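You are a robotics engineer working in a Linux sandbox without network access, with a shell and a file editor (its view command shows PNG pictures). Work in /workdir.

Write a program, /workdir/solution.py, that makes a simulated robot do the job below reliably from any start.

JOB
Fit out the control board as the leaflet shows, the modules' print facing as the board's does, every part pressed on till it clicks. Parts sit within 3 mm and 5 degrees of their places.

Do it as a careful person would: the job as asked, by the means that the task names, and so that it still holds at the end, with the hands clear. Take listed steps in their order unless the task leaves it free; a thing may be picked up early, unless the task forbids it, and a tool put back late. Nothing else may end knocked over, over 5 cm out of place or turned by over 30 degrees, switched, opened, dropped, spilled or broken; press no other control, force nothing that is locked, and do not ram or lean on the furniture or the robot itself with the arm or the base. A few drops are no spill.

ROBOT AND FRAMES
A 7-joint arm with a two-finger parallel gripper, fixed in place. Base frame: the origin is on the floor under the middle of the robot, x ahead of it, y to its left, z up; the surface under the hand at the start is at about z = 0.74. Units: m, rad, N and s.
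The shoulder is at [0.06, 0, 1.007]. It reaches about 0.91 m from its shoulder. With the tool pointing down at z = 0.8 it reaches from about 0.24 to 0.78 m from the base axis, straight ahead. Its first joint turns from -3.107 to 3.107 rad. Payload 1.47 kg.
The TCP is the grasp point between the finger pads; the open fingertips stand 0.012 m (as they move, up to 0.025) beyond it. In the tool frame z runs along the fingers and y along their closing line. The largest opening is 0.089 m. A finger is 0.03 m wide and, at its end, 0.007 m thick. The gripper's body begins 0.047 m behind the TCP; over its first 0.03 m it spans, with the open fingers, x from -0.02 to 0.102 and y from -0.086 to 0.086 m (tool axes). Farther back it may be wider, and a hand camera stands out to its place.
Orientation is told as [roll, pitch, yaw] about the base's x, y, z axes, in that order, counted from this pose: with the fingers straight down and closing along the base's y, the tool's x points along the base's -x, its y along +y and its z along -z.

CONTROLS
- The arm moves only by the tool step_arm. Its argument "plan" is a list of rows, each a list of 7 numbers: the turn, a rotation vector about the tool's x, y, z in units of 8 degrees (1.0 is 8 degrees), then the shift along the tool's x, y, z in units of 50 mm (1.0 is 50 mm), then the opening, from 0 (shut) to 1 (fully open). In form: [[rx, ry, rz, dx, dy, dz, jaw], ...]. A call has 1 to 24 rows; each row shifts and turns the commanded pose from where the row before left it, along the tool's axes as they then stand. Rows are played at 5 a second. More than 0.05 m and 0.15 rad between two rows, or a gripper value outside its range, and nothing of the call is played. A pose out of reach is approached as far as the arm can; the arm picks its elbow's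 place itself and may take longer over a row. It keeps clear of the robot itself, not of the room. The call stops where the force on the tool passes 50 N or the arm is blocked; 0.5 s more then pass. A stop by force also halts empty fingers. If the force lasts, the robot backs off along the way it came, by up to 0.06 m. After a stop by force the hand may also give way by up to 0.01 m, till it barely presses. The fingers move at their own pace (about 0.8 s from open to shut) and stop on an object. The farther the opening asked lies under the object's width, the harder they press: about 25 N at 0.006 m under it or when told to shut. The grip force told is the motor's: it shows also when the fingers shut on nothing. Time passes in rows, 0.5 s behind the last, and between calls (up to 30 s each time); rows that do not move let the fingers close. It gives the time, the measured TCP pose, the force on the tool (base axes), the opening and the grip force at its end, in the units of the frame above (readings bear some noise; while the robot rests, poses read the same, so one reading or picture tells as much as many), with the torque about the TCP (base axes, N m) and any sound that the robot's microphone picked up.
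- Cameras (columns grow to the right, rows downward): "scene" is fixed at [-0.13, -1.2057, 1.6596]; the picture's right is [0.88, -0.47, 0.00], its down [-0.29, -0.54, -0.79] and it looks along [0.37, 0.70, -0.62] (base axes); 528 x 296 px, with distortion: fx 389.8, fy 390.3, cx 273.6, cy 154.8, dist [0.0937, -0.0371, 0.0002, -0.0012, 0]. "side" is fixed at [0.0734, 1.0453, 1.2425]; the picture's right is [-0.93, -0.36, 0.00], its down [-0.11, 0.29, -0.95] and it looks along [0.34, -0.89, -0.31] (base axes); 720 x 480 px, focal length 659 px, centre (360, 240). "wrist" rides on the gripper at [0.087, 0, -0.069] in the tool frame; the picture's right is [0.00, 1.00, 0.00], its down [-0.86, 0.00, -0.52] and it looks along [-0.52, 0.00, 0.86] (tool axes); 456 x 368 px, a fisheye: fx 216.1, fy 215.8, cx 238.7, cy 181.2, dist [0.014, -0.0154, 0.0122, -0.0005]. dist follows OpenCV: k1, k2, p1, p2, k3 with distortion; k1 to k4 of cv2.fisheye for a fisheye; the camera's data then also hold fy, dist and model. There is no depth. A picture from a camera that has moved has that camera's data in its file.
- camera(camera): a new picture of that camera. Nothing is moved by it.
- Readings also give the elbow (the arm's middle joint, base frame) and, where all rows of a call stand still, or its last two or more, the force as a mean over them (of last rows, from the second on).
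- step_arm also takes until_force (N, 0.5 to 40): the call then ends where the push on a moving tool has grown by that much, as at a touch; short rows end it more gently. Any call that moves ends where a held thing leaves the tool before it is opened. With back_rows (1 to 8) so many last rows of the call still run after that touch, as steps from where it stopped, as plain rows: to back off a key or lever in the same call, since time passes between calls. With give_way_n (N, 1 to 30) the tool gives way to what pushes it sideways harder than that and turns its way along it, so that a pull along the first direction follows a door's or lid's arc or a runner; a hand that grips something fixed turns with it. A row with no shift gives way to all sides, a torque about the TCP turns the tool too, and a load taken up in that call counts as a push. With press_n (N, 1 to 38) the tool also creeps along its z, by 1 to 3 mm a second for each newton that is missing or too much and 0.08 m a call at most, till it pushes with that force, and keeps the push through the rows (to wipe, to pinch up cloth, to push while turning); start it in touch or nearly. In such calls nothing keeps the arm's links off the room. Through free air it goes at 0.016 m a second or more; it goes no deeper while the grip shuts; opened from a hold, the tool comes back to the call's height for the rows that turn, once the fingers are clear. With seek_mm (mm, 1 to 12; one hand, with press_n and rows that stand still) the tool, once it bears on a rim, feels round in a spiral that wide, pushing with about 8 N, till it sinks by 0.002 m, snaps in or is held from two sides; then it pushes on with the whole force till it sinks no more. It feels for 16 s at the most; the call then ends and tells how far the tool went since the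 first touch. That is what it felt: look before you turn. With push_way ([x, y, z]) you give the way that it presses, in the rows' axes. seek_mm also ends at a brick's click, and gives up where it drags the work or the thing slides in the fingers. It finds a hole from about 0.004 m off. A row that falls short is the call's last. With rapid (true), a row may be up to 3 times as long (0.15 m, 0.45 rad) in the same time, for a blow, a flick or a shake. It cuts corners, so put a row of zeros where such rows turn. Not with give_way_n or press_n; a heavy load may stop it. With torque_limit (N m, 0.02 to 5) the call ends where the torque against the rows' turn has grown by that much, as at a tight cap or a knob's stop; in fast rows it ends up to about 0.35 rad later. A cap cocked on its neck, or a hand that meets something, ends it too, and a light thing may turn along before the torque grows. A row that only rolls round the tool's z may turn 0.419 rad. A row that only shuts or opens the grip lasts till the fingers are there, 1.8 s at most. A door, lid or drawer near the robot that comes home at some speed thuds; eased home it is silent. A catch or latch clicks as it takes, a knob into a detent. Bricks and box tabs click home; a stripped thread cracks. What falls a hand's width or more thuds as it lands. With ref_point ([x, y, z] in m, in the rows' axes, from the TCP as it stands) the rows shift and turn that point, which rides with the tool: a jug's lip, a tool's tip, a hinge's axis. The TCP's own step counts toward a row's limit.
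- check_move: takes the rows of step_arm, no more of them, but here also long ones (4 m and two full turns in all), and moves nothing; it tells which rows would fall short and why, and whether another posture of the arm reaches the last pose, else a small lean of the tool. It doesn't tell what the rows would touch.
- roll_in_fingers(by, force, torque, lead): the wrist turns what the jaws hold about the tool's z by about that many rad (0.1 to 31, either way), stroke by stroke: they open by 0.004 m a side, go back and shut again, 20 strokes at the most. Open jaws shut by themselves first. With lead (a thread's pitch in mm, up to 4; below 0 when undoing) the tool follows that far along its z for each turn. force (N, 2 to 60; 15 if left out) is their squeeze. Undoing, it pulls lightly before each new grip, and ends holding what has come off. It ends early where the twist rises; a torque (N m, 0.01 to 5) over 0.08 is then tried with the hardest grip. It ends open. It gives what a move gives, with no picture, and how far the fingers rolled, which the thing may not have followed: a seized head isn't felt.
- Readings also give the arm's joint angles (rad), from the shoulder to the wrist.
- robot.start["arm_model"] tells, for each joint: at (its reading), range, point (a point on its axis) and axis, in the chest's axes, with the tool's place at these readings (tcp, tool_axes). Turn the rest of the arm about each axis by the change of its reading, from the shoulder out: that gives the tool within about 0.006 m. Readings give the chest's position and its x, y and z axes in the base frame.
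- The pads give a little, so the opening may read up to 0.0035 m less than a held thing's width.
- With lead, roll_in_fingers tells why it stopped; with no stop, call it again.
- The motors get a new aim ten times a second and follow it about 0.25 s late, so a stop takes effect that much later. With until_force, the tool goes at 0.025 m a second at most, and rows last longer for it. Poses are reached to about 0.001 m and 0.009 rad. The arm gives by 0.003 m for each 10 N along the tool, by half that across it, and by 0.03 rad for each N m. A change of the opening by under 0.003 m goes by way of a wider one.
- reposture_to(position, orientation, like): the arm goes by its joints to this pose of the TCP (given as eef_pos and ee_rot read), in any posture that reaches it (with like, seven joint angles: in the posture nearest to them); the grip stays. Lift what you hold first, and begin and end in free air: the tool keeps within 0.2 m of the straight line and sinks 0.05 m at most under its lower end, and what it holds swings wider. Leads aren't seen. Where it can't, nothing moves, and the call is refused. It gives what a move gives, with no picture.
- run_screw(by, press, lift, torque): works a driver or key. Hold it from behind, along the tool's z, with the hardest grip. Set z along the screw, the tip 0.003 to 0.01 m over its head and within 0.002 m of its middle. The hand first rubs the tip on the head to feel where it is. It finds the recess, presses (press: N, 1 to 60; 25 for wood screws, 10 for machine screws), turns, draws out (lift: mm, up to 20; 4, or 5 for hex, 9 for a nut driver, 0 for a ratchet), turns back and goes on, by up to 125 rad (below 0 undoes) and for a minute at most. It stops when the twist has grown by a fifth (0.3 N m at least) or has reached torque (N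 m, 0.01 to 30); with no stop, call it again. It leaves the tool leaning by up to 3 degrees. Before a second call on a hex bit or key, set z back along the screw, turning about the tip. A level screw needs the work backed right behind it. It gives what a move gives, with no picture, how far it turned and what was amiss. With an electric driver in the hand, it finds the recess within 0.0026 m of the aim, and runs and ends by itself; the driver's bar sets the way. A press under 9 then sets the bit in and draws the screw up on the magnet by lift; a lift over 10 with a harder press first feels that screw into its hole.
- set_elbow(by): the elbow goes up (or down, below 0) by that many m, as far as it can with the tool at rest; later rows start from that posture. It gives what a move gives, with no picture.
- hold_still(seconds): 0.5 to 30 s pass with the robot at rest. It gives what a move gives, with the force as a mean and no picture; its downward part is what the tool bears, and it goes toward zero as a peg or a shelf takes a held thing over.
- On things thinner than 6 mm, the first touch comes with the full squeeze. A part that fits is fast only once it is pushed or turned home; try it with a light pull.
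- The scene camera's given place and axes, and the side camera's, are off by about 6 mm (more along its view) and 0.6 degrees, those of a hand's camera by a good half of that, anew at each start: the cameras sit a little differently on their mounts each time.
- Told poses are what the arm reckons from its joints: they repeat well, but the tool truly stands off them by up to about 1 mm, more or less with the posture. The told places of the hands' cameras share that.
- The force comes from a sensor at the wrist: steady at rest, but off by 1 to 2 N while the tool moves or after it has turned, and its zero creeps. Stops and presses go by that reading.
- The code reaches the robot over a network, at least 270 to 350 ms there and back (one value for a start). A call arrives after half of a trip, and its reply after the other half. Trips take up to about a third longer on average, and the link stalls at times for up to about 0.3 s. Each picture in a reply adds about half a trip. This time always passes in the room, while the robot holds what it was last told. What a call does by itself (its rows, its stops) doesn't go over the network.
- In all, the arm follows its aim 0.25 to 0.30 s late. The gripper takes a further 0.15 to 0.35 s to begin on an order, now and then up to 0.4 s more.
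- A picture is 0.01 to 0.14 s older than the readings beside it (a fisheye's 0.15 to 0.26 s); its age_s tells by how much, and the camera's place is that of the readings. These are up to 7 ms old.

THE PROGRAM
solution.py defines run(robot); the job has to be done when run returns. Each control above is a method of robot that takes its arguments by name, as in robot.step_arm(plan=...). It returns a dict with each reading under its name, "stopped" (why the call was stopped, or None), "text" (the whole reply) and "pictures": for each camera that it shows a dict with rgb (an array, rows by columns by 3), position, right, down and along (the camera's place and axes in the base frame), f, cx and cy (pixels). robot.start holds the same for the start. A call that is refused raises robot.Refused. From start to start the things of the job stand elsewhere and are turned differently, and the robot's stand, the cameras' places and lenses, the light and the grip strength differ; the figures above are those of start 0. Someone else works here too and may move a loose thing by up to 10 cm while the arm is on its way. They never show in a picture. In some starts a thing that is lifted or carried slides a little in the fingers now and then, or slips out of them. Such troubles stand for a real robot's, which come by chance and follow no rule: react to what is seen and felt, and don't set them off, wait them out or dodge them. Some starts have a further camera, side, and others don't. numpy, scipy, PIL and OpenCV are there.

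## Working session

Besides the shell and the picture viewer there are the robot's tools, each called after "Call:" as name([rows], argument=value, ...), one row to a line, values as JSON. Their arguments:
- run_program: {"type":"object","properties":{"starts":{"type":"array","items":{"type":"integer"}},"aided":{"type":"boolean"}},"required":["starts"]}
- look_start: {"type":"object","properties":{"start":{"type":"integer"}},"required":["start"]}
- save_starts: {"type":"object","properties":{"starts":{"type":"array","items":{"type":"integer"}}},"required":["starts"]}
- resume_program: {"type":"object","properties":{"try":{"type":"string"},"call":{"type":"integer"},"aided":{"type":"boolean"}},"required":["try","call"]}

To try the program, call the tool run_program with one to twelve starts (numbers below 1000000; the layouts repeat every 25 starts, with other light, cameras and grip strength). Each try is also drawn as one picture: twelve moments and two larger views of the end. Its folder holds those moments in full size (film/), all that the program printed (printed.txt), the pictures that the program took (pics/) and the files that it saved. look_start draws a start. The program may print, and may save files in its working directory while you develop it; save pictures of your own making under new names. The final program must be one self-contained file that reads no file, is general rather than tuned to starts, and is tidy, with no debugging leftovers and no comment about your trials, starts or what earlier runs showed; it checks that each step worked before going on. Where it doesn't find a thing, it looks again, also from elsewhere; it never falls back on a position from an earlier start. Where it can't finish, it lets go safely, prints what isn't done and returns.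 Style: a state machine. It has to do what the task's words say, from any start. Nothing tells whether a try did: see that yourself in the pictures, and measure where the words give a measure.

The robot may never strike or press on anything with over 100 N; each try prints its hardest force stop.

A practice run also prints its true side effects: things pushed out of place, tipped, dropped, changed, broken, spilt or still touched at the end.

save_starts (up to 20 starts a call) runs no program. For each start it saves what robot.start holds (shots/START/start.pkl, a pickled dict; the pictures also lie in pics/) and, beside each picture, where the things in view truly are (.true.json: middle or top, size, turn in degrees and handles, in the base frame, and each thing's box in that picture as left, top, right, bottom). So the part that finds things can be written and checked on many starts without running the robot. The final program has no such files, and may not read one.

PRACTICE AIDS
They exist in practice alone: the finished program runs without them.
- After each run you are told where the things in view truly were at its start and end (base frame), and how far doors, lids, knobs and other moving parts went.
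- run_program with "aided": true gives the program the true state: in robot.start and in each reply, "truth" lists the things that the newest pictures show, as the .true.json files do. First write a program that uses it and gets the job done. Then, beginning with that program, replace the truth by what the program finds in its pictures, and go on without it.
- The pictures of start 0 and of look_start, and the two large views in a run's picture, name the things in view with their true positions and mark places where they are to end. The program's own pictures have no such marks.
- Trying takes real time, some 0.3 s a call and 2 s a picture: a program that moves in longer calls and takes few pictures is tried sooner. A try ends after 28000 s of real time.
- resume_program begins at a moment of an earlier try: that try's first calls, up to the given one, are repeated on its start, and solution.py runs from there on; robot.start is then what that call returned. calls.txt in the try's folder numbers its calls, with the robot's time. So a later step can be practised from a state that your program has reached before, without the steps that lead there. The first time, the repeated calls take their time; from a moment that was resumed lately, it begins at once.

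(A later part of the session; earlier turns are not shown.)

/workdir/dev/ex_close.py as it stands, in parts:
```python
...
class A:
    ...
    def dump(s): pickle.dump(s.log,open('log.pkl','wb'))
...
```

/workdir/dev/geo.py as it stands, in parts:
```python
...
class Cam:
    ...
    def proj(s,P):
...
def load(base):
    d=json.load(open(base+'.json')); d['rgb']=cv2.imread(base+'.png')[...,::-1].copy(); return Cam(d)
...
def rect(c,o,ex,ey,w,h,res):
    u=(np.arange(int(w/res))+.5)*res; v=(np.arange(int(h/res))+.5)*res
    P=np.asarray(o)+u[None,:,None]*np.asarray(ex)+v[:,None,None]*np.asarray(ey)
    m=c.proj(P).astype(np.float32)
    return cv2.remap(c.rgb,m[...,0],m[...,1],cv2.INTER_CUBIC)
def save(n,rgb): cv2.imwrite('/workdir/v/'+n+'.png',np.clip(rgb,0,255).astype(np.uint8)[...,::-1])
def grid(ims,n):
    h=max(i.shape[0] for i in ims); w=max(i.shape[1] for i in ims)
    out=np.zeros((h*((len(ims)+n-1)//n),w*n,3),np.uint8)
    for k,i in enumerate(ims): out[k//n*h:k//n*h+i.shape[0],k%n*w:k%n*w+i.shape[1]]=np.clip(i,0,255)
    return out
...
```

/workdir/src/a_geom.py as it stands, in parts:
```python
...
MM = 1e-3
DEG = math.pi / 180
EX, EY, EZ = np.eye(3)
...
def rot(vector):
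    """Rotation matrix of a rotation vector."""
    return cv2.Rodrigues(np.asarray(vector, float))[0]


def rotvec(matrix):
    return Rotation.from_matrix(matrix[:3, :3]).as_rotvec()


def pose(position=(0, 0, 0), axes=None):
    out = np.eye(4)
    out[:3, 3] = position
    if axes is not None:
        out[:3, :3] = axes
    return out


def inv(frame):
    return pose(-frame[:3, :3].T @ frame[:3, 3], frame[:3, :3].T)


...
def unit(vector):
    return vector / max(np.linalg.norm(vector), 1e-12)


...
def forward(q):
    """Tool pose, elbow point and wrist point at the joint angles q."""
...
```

View /workdir/v/a.png

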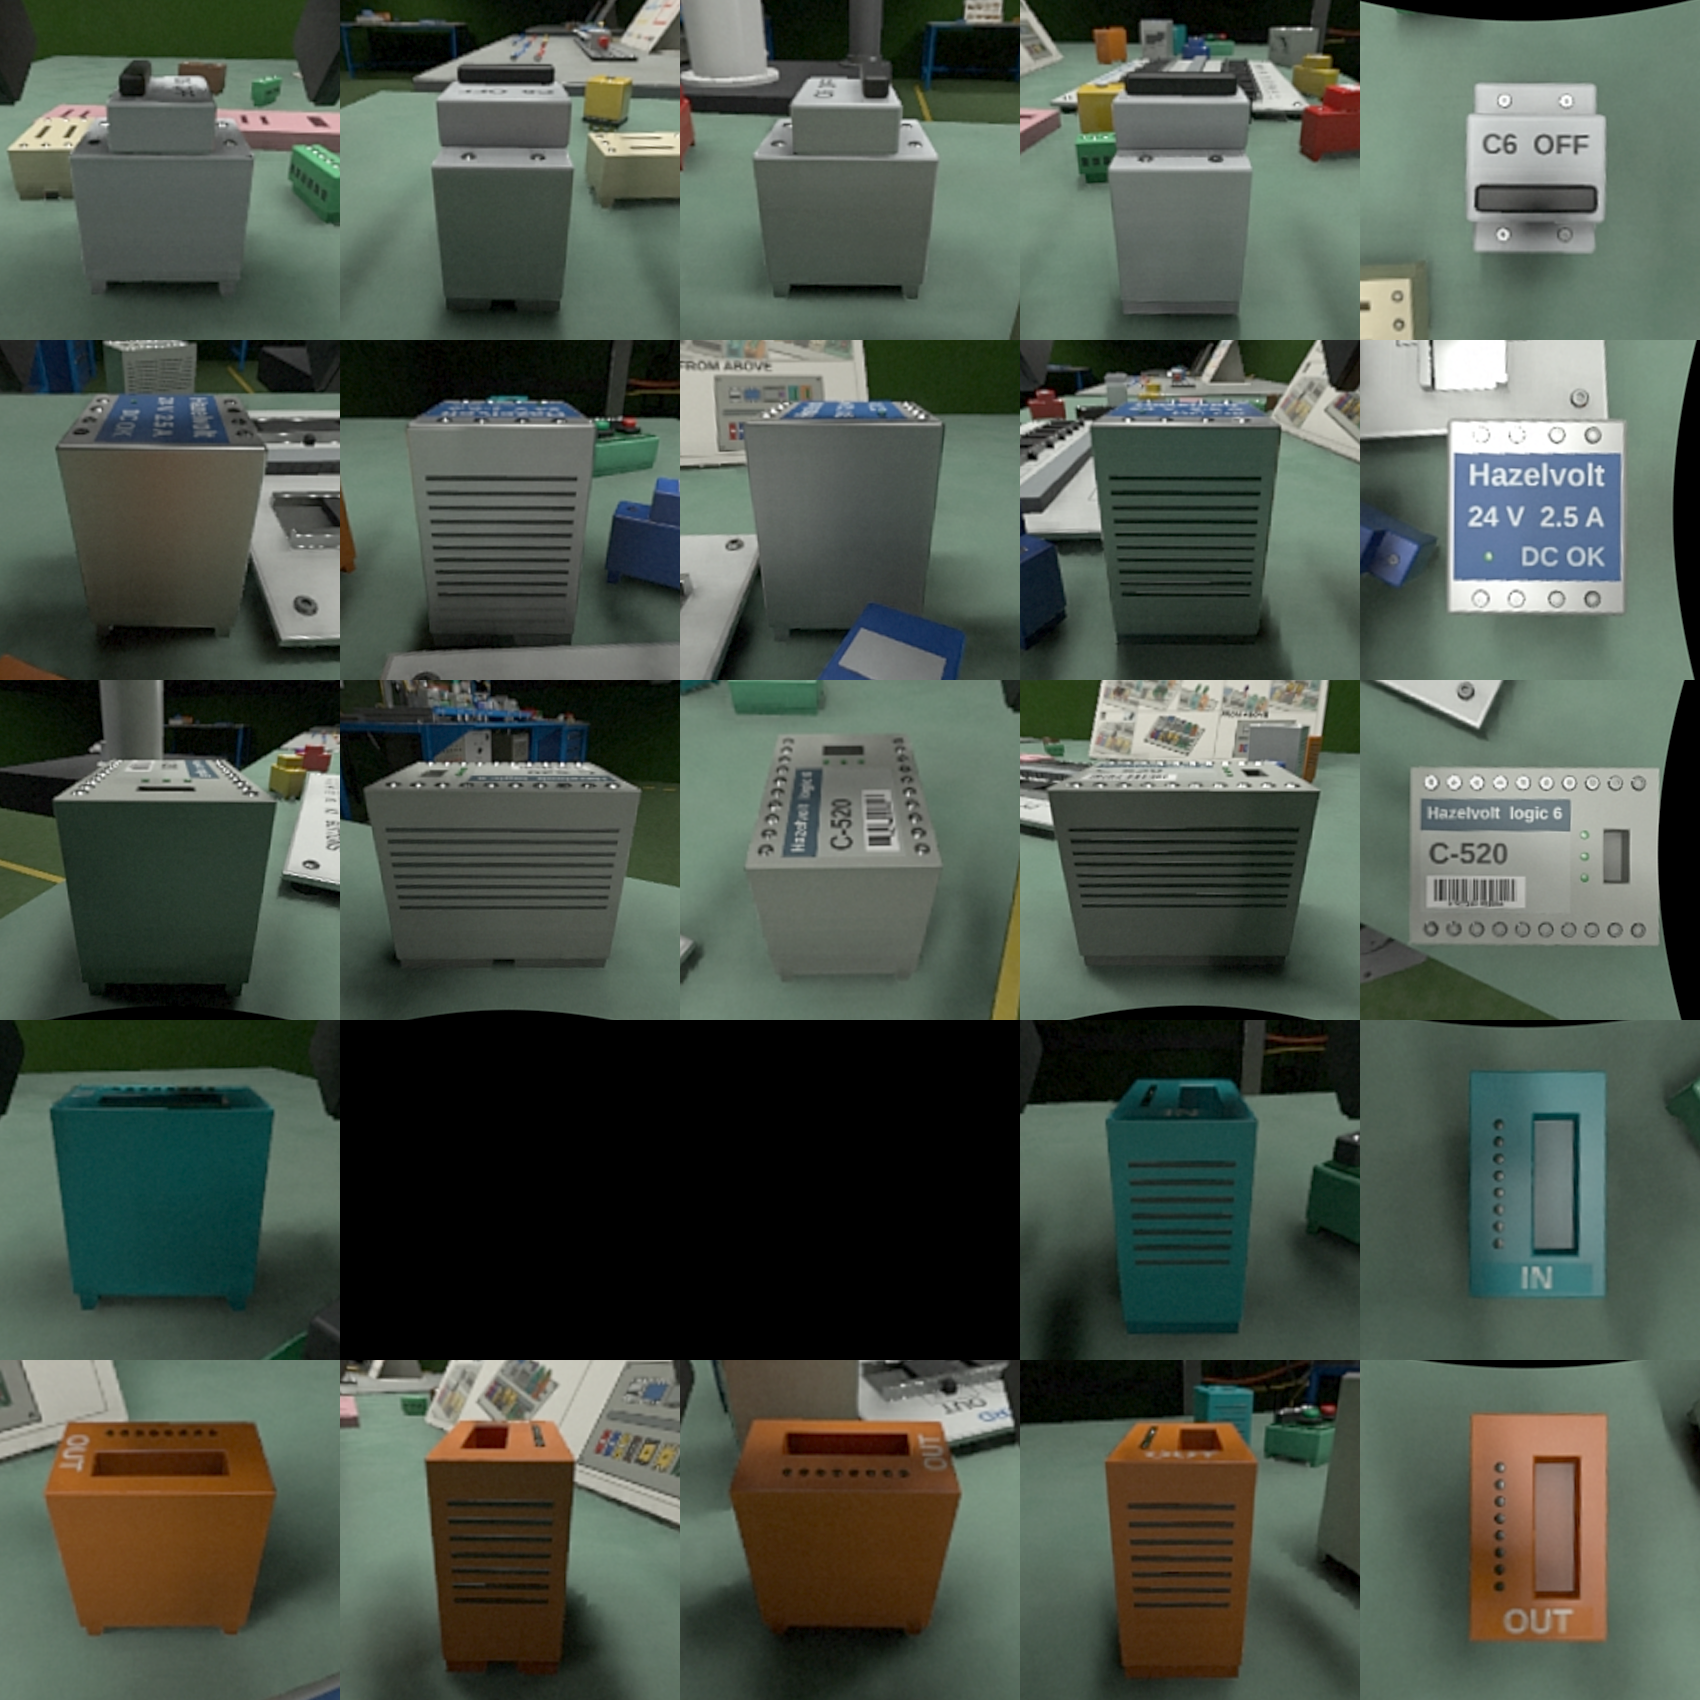

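View /workdir/v/b.png

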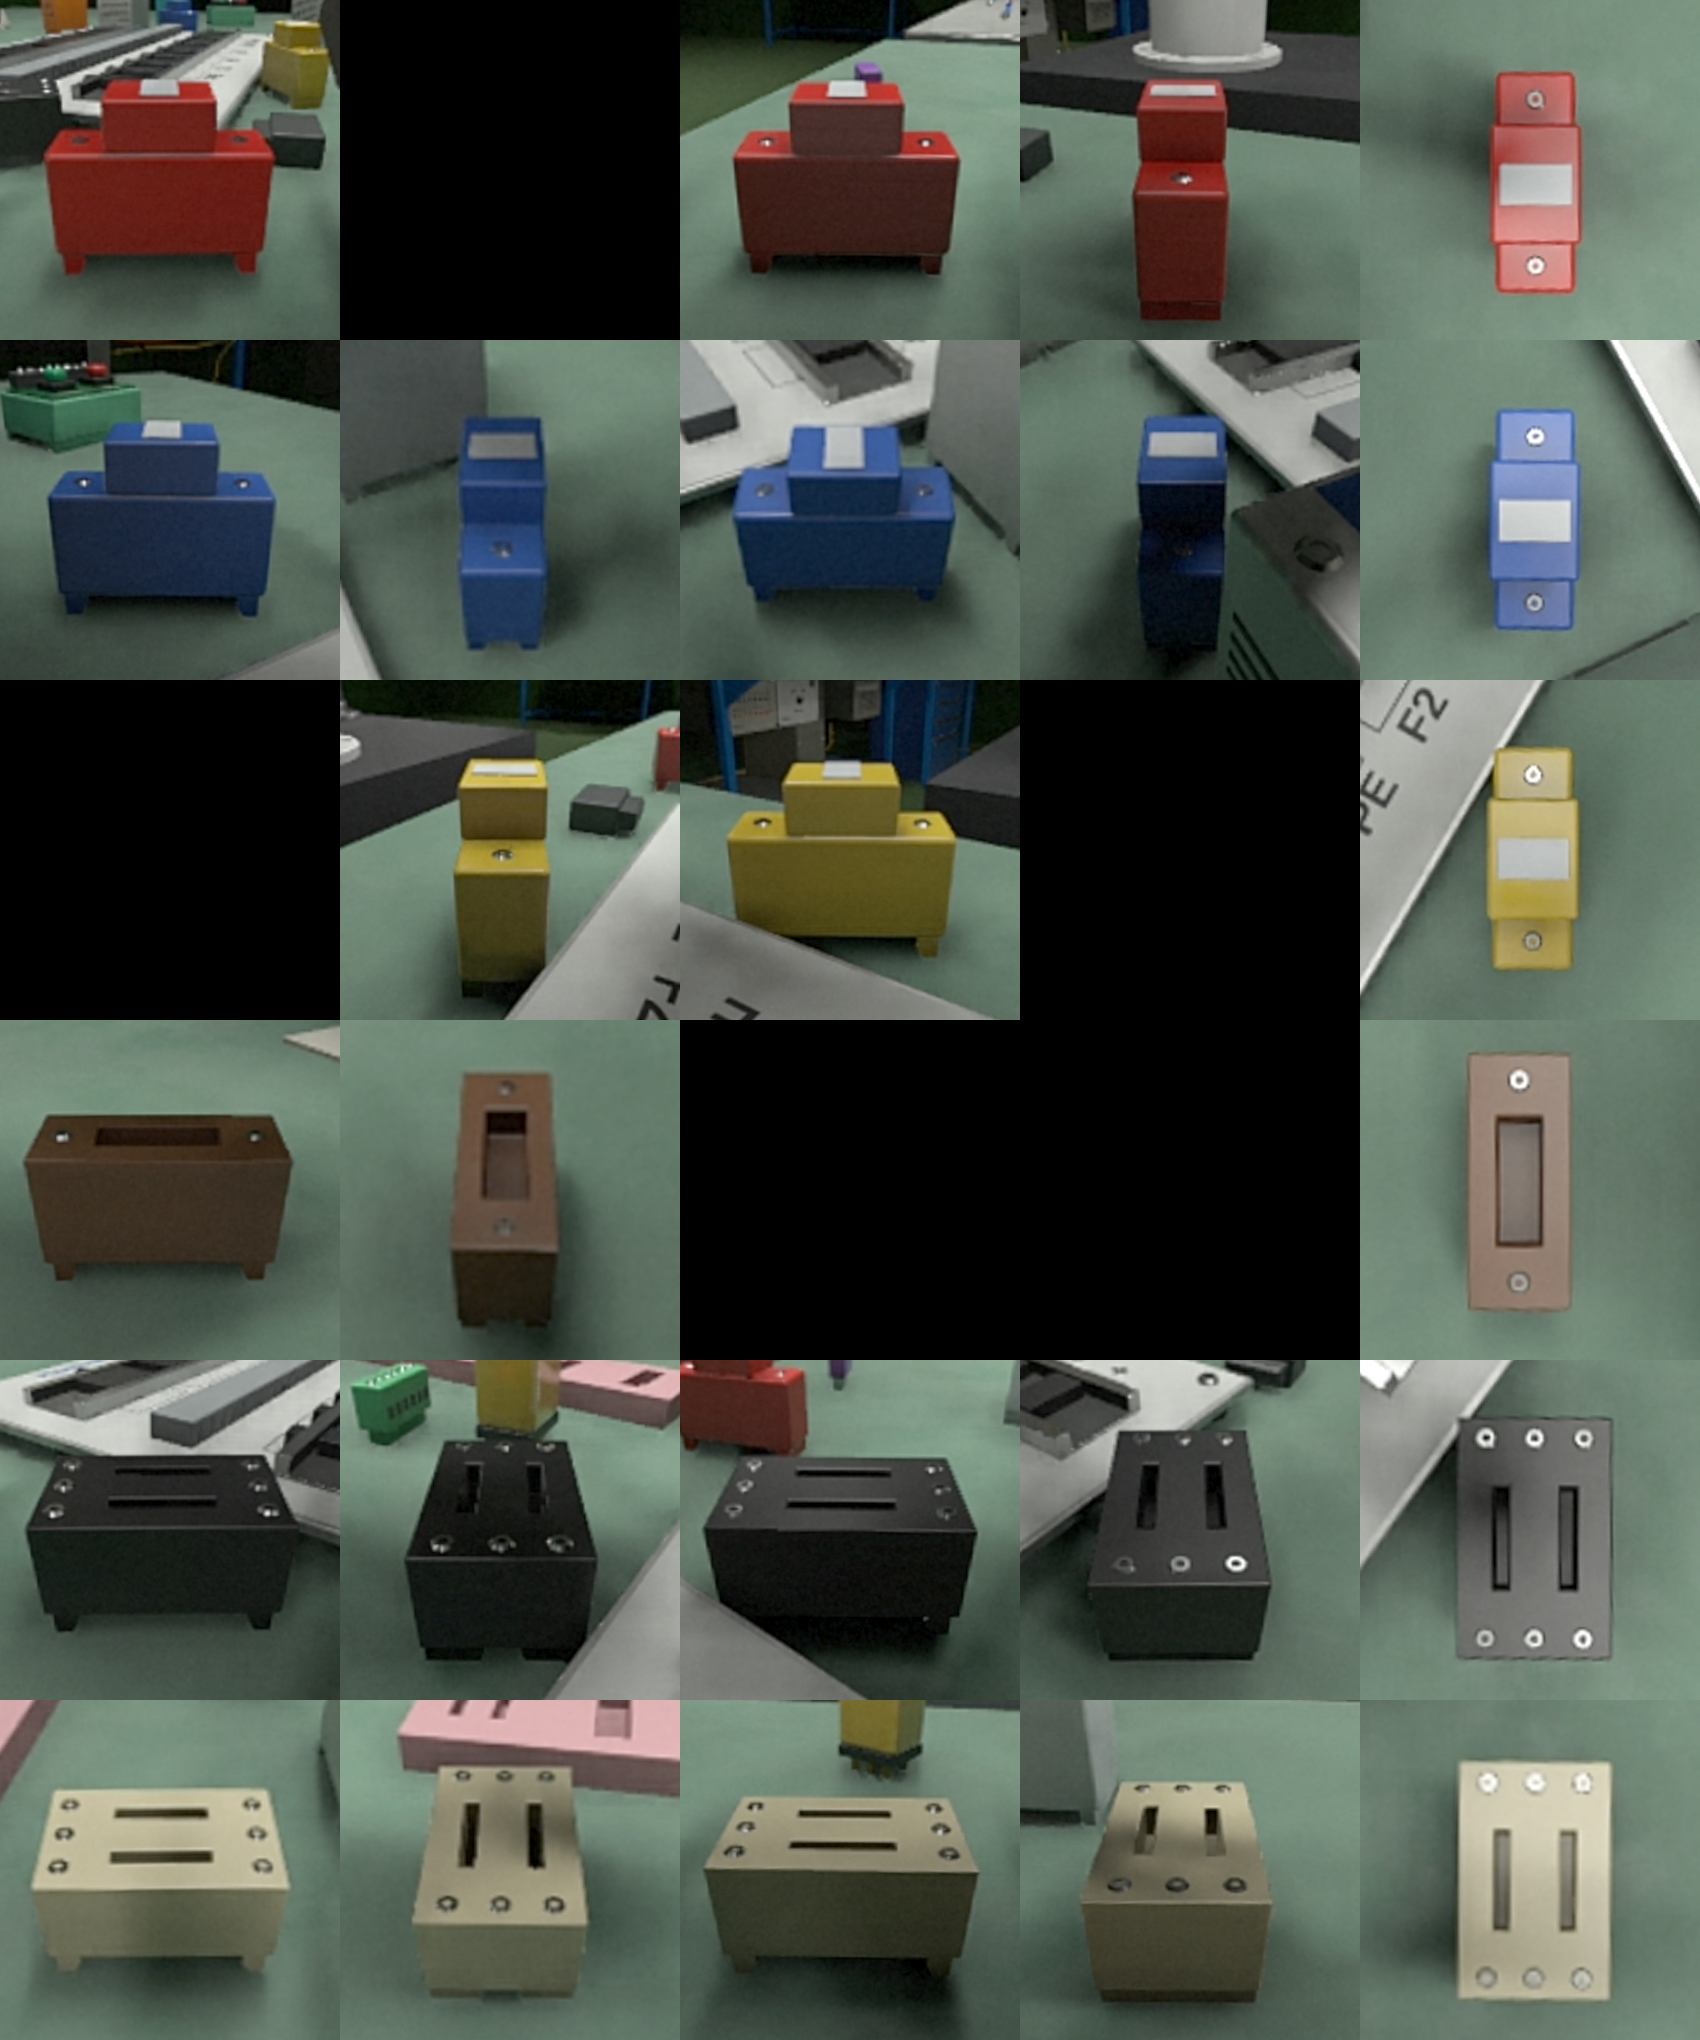

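View /workdir/v/c.png

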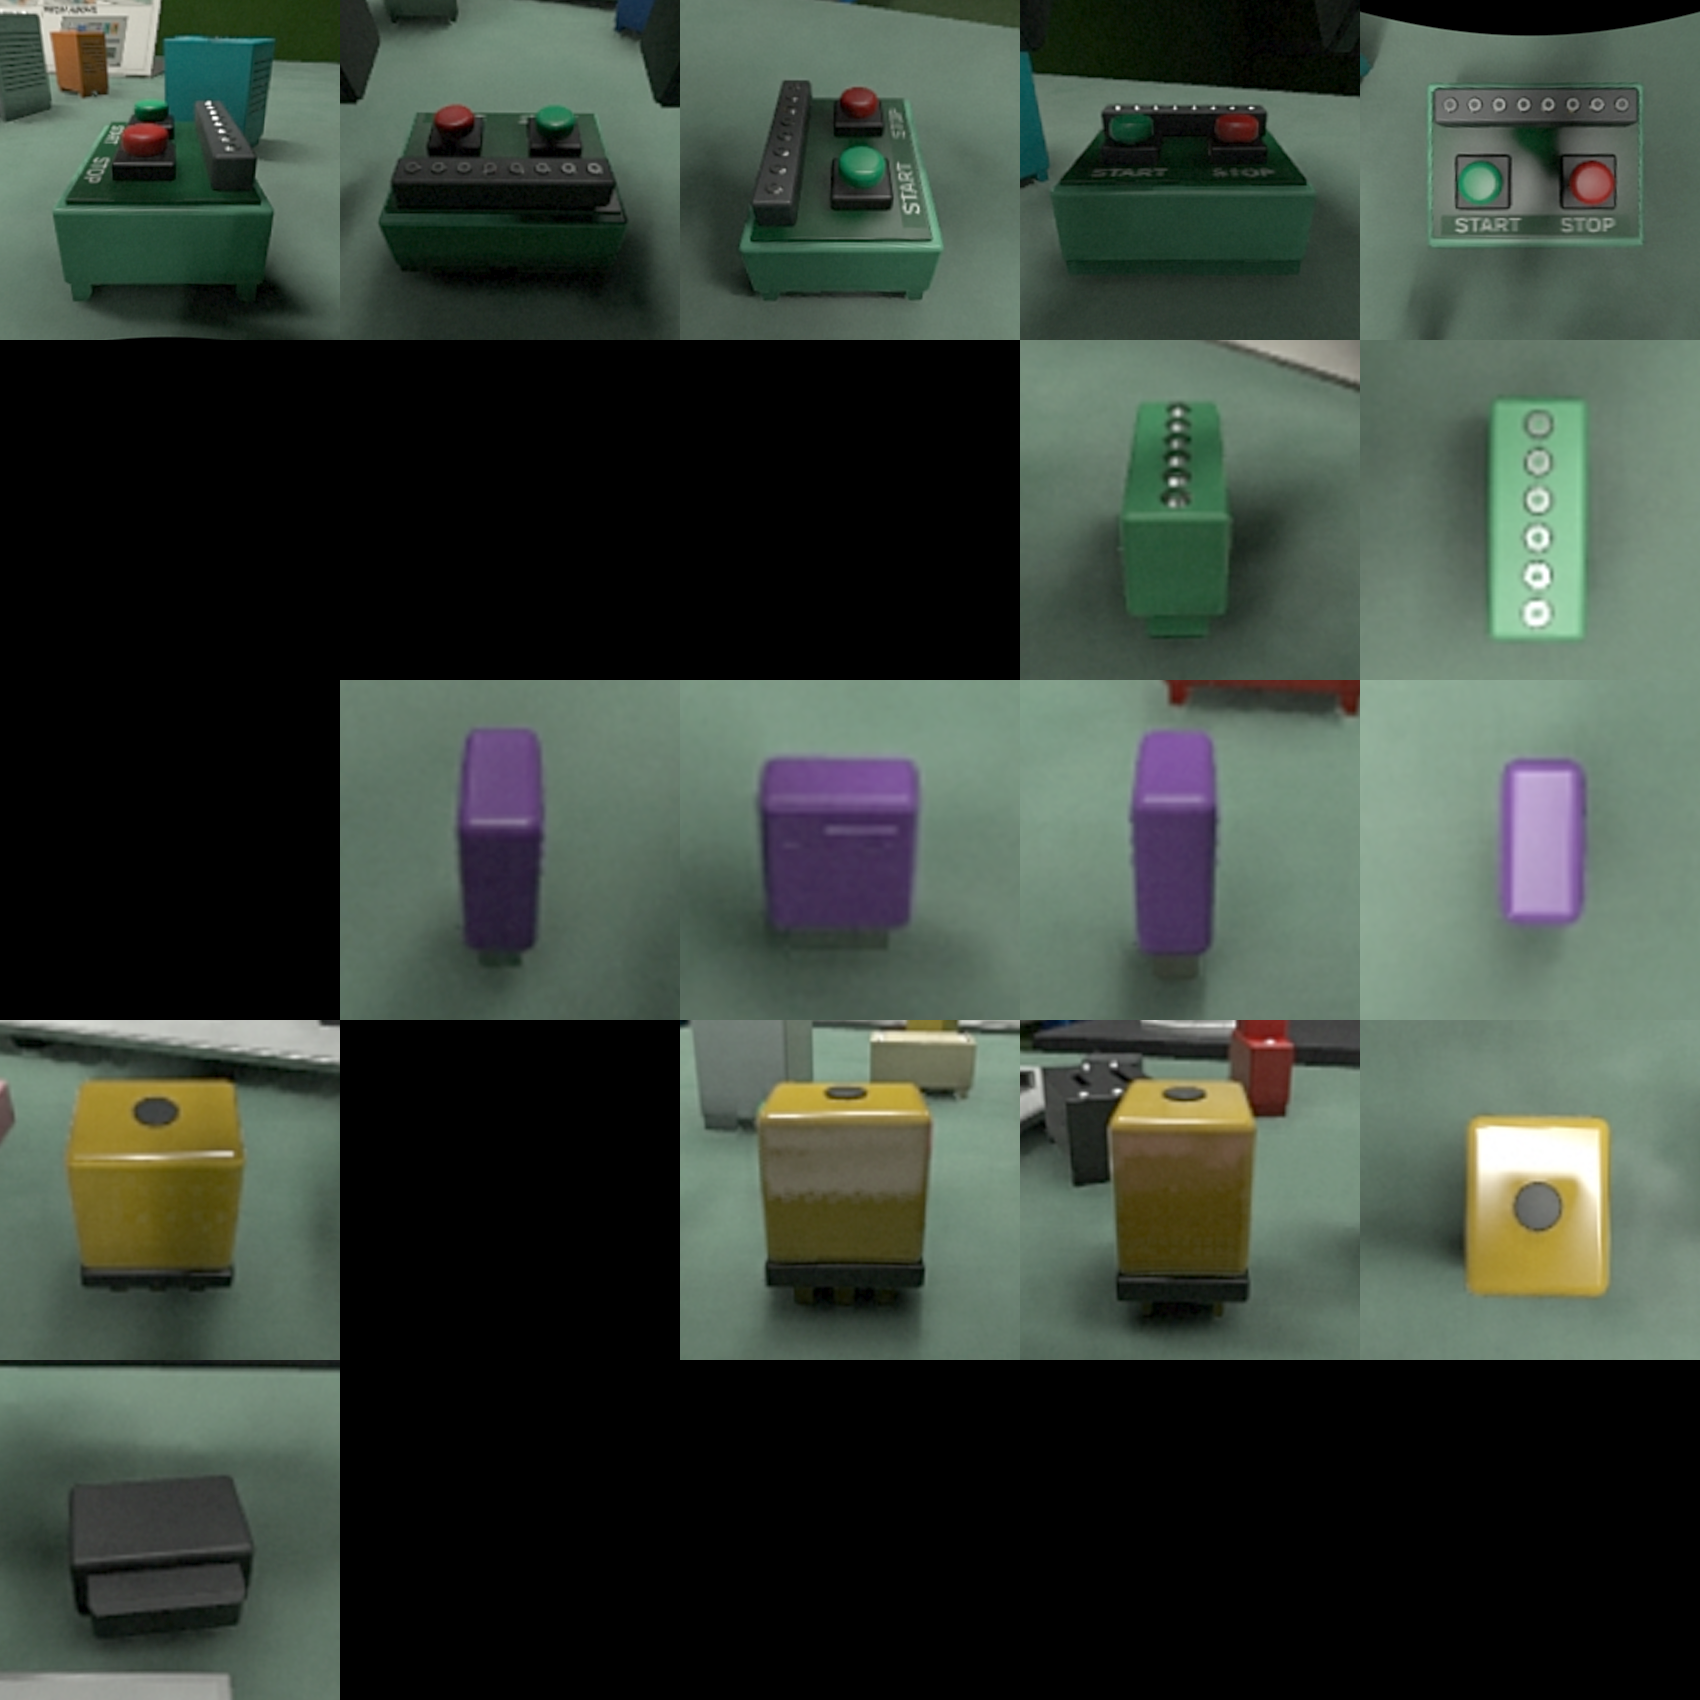

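```bash
cd /workdir/dev; cat > t2.py <<'EOF'
exec(open('/workdir/src/a_geom.py').read())
from geo import *
np.set_printoptions(suppress=True,precision=3,linewidth=160)
L=pickle.load(open('../runs/005_start17/log.pkl','rb'))
D=[];E=[]
for e in L:
    c=Cam(e['pic']); C=pose(c.p,c.R); X=inv(e['T'])@C; D.append([*X[:3,3]*1000,*rotvec(X)/DEG]); X=inv(forward(e['q'])[0])@C;E.append([*X[:3,3]*1000,*rotvec(X)/DEG])
print(np.mean(D,0),np.std(D,0)); print(np.mean(E,0),np.std(E,0)); print(rot(np.mean(D,0)[3:]*DEG))
import re
er=[]
for l in open('../runs/005_start17/printed.txt'):
    m=re.match(r'(go|rep) \[.*?\] err \[(.*?)\] \[(.*?)\]',l)
    if m: er.append([m[1]=='go',*map(float,m[2].split()),*map(float,m[3].split())])
er=np.array(er)
for k in (0,1): print(er[er[:,0]==k].mean(0),er[er[:,0]==k].std(0))
B=[e for e in L if str(e['tag'][0]).startswith('board')]
save('a',grid([e['pic']['rgb'] for e in B],4))
ims=[rect(Cam(e['pic']),[.58,.04,.749],-EY,-EX,.38,.27,.0004) for e in B[:6]]
save('b',grid(ims,2))
EOF
python3 t2.py
```

```text
[ 87.118  -0.009 -68.488 -24.405 -24.377  87.565] [0.55  0.489 0.483 0.081 0.073 0.079]
[ 87.108   0.044 -68.684 -24.408 -24.365  87.571] [0.605 0.629 0.567 0.083 0.073 0.084]
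[[ 0.    -0.856 -0.517]
 [ 1.     0.     0.   ]
 [-0.    -0.517  0.856]]
[ 0.     0.08  -0.106  0.072 -0.017  0.004 -0.015] [0.    0.362 0.371 0.369 0.143 0.122 0.152]
[ 1.    -0.033 -0.012 -0.043  0.008 -0.009 -0.008] [0.    0.466 0.54  0.453 0.155 0.157 0.177]
```

View /workdir/v/a.png

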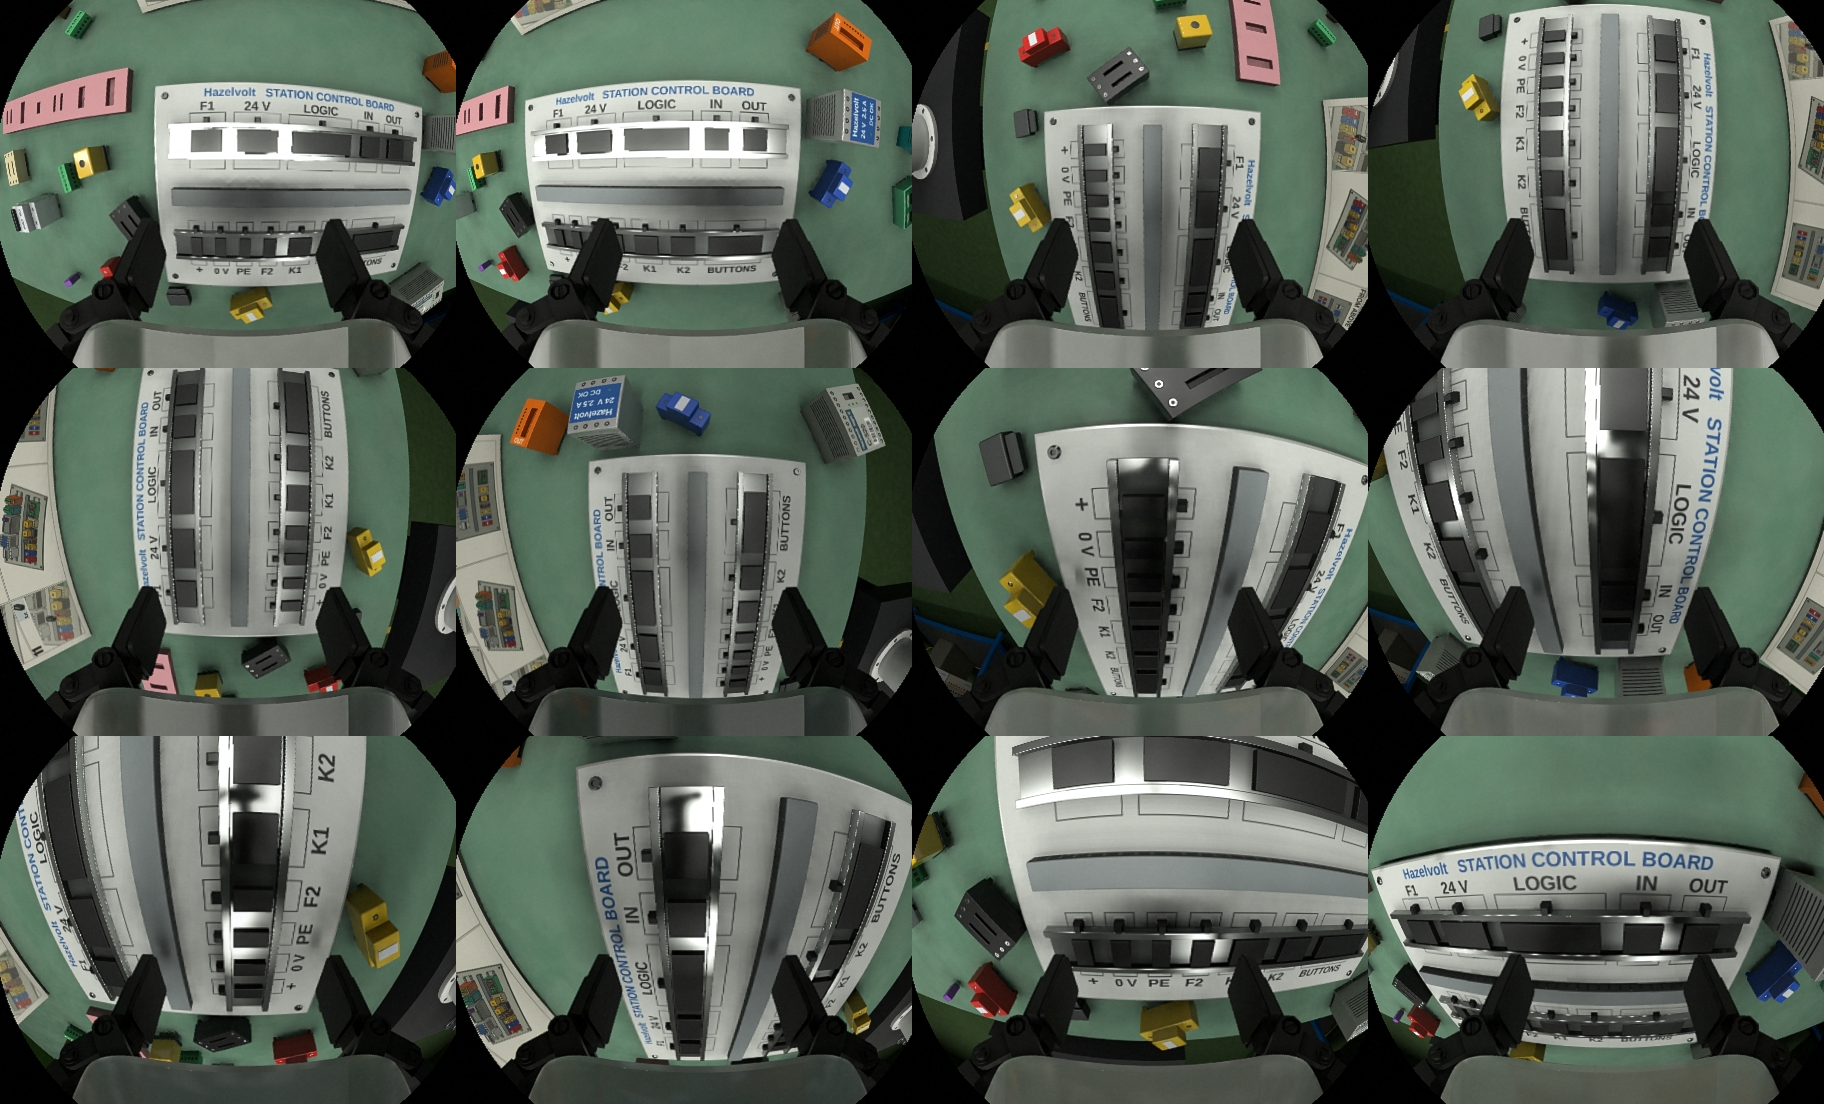

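View /workdir/v/b.png

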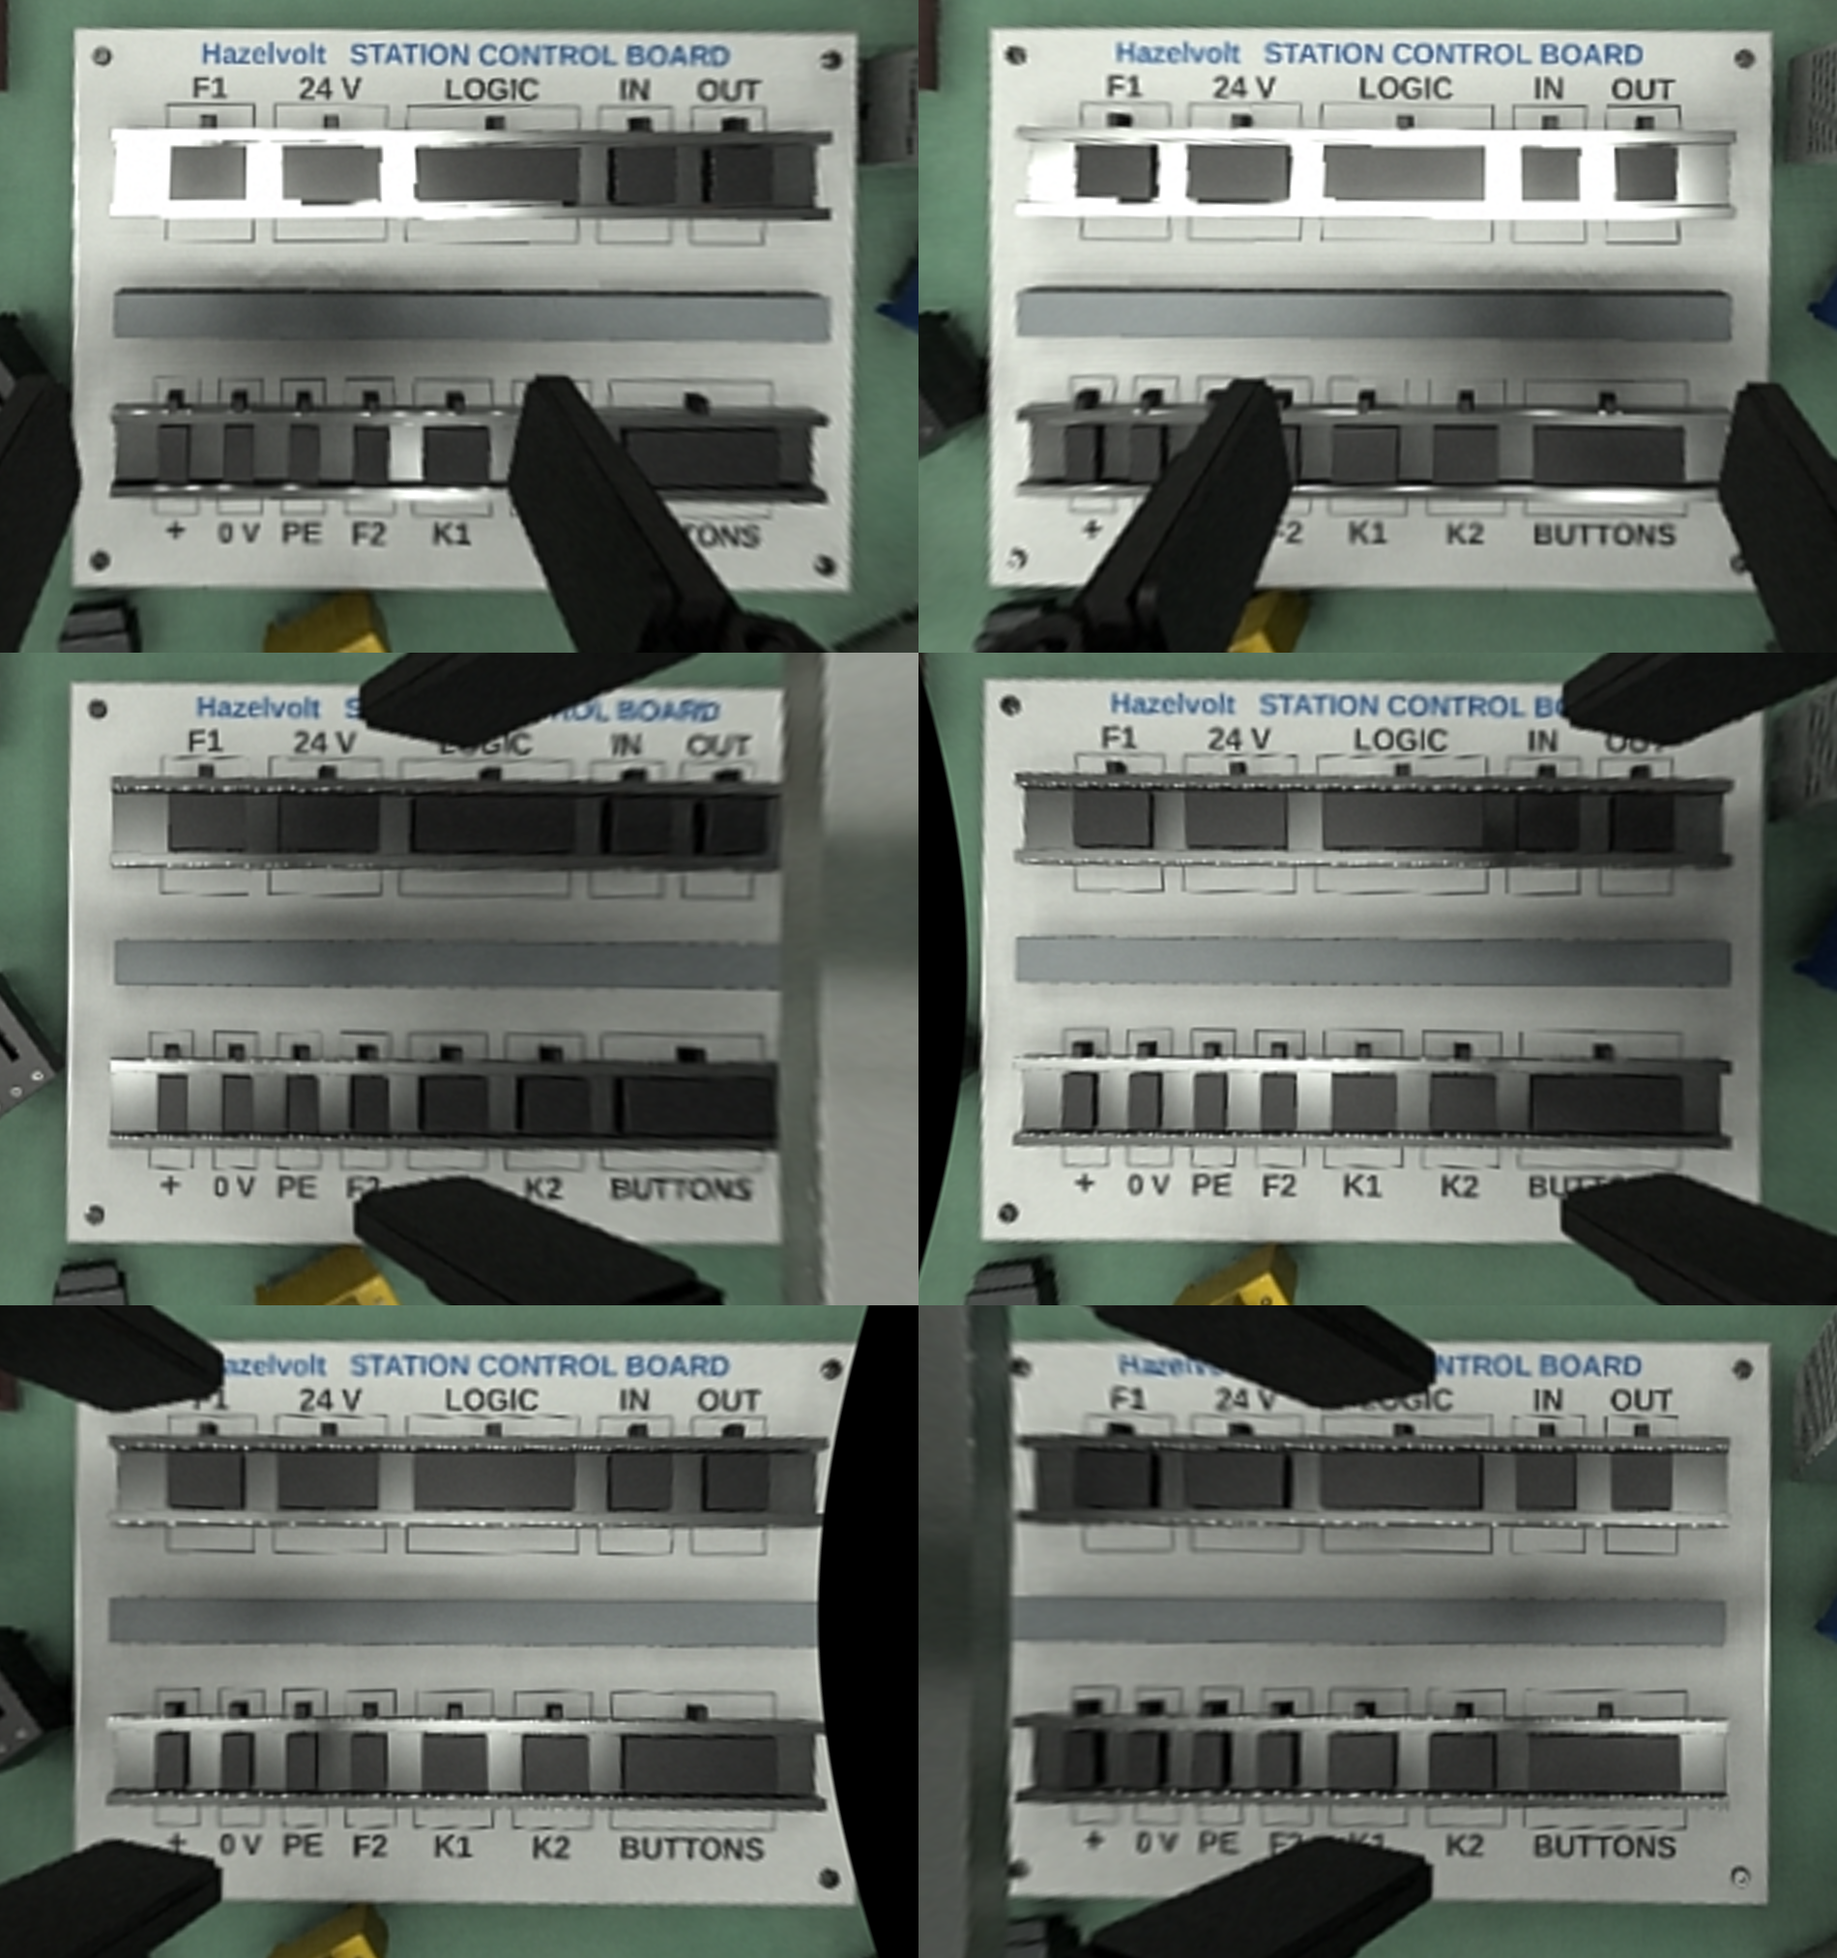

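```bash
cd /workdir/dev; cat > ba.py <<'EOF'
exec(open('/workdir/src/a_geom.py').read())
from geo import *
from scipy.optimize import least_squares
np.set_printoptions(suppress=True,precision=2,linewidth=160)
L=pickle.load(open('../runs/005_start17/log.pkl','rb'))
B=[e for e in L if str(e['tag'][0]).startswith('board')]
k=.4/.9816e3
px=[(240,55),(305,55),(400,55),(465,55),(530,55),(600,55),(690,55),(212,89),(335,90),(478,91),(522,91),(644,92),(740,92),(178,540),(242,541),(306,542),(374,542),(458,543),(555,543),(660,544),(735,544)]
P=np.array([[.58-v*k,.04-u*k] for u,v in px]); z=.749
def cam(e,x,d=np.zeros(6)):
    c=Cam(e['pic']); C=pose(c.p,c.R)@pose(x[:3]*MM,rot(x[3:6]*DEG))@pose(d[:3]*MM,rot(d[3:6]*DEG)); c.p,c.R=C[:3,3],C[:3,:3]; return c
def free(uv):
    u,v=uv
    return 20<v<300 and np.hypot(u-238,v-181)<215 and not (v>200 and (u<185 or u>300))
x=np.zeros(6); D=np.zeros((len(B),6))
for it in range(4):
    obs=[]
    for j,p in enumerate(P):
        cs=[cam(e,x,D[i]) for i,e in enumerate(B)]
        ok=[i for i,c in enumerate(cs) if free(c.proj([*p,z])) and unit(c.p-[*p,z])[2]>.55]
        pa={i:cv2.GaussianBlur(rect(cs[i],[p[0]+.012,p[1]+.018,z],-EY,-EX,.036,.024,.0002).astype(np.float32)[...,0],(0,0),2) for i in ok}
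        ref=pa[ok[0]][25:-25,25:-25]
        for i in ok:
            m=cv2.matchTemplate(pa[i],ref,cv2.TM_CCOEFF_NORMED); m=cv2.resize(m,None,fx=5,fy=5,interpolation=cv2.INTER_LANCZOS4); _,s,_,(a,b)=cv2.minMaxLoc(m)
            a=(a-2)/5-25;b=(b-2)/5-25
            if s>.8: obs.append((i,j,*cs[i].proj([p[0]-b*.0002,p[1]-a*.0002,z])))
    obs=np.array(obs)
    def f(v):
        x=v[:6]; z=v[6]*MM; D=v[7:7+6*len(B)].reshape(-1,6); P=v[7+6*len(B):].reshape(-1,2)*MM; r=[]
        for i,e in enumerate(B):
            o=obs[obs[:,0]==i]; r.append(((cam(e,x,D[i]).proj(np.c_[P[o[:,1].astype(int)],np.full(len(o),z)])-o[:,2:])/.15).ravel())
        return np.concatenate(r+[(D/[.4,.4,.4,.08,.08,.08]).ravel()])
    s=least_squares(f,np.r_[x,z/MM,D.ravel(),P.ravel()/MM],loss='soft_l1'); v=s.x
    x=v[:6]; z=v[6]*MM; D=v[7:7+6*len(B)].reshape(-1,6); P=v[7+6*len(B):].reshape(-1,2)*MM
    print(len(obs),x,z/MM,np.std(s.fun[:2*len(obs)])*.15,np.sqrt(np.diag(np.linalg.inv(s.jac.T@s.jac)))[:7])
print(D)
ims=[];ws=[]
for i,e in enumerate(B[:6]):
    c=cam(e,x,D[i]); ims.append(rect(c,[.58,.04,z],-EY,-EX,.38,.27,.0002))
im=np.median(ims,0); save('a',im); pickle.dump((x,z,D,im),open('ba17.pkl','wb'))
EOF
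python3 ba.py
```

```text
125 [-1.44  0.18  0.62 -0.41  0.02 -0.32] 751.3531763225446 0.039350980535532064 [0.24 0.39 0.81 0.05 0.06 0.1  0.85]
128 [-1.45  0.13  0.75 -0.42  0.02 -0.32] 751.2604728476691 0.03811279648894999 [0.24 0.38 0.8  0.05 0.06 0.1  0.84]
128 [-1.43  0.13  0.74 -0.42  0.02 -0.32] 751.2734232756876 0.03796673257337324 [0.24 0.38 0.8  0.05 0.06 0.1  0.84]
128 [-1.44  0.13  0.71 -0.42  0.02 -0.32] 751.2929396001743 0.03745272456458796 [0.24 0.38 0.8  0.05 0.06 0.1  0.84]
[[ 0.16 -0.    0.17 -0.02  0.01 -0.03]
 [ 0.06 -0.11  0.11  0.01 -0.02 -0.02]
 [ 0.18 -0.09 -0.08  0.01  0.04 -0.01]
 [-0.03 -0.06 -0.23  0.04 -0.02  0.  ]
 [ 0.14  0.3   0.02  0.01  0.02  0.03]
 [ 0.06  0.04 -0.06 -0.    0.01  0.02]
 [-0.07  0.07  0.21 -0.   -0.02 -0.  ]
 [-0.13 -0.04 -0.04  0.   -0.01 -0.01]
 [-0.33 -0.14  0.06 -0.03  0.04  0.02]
 [-0.03 -0.08 -0.07 -0.01 -0.02  0.  ]
 [-0.07  0.06  0.15 -0.   -0.    0.04]
 [ 0.02  0.11 -0.27 -0.   -0.01 -0.03]]
```

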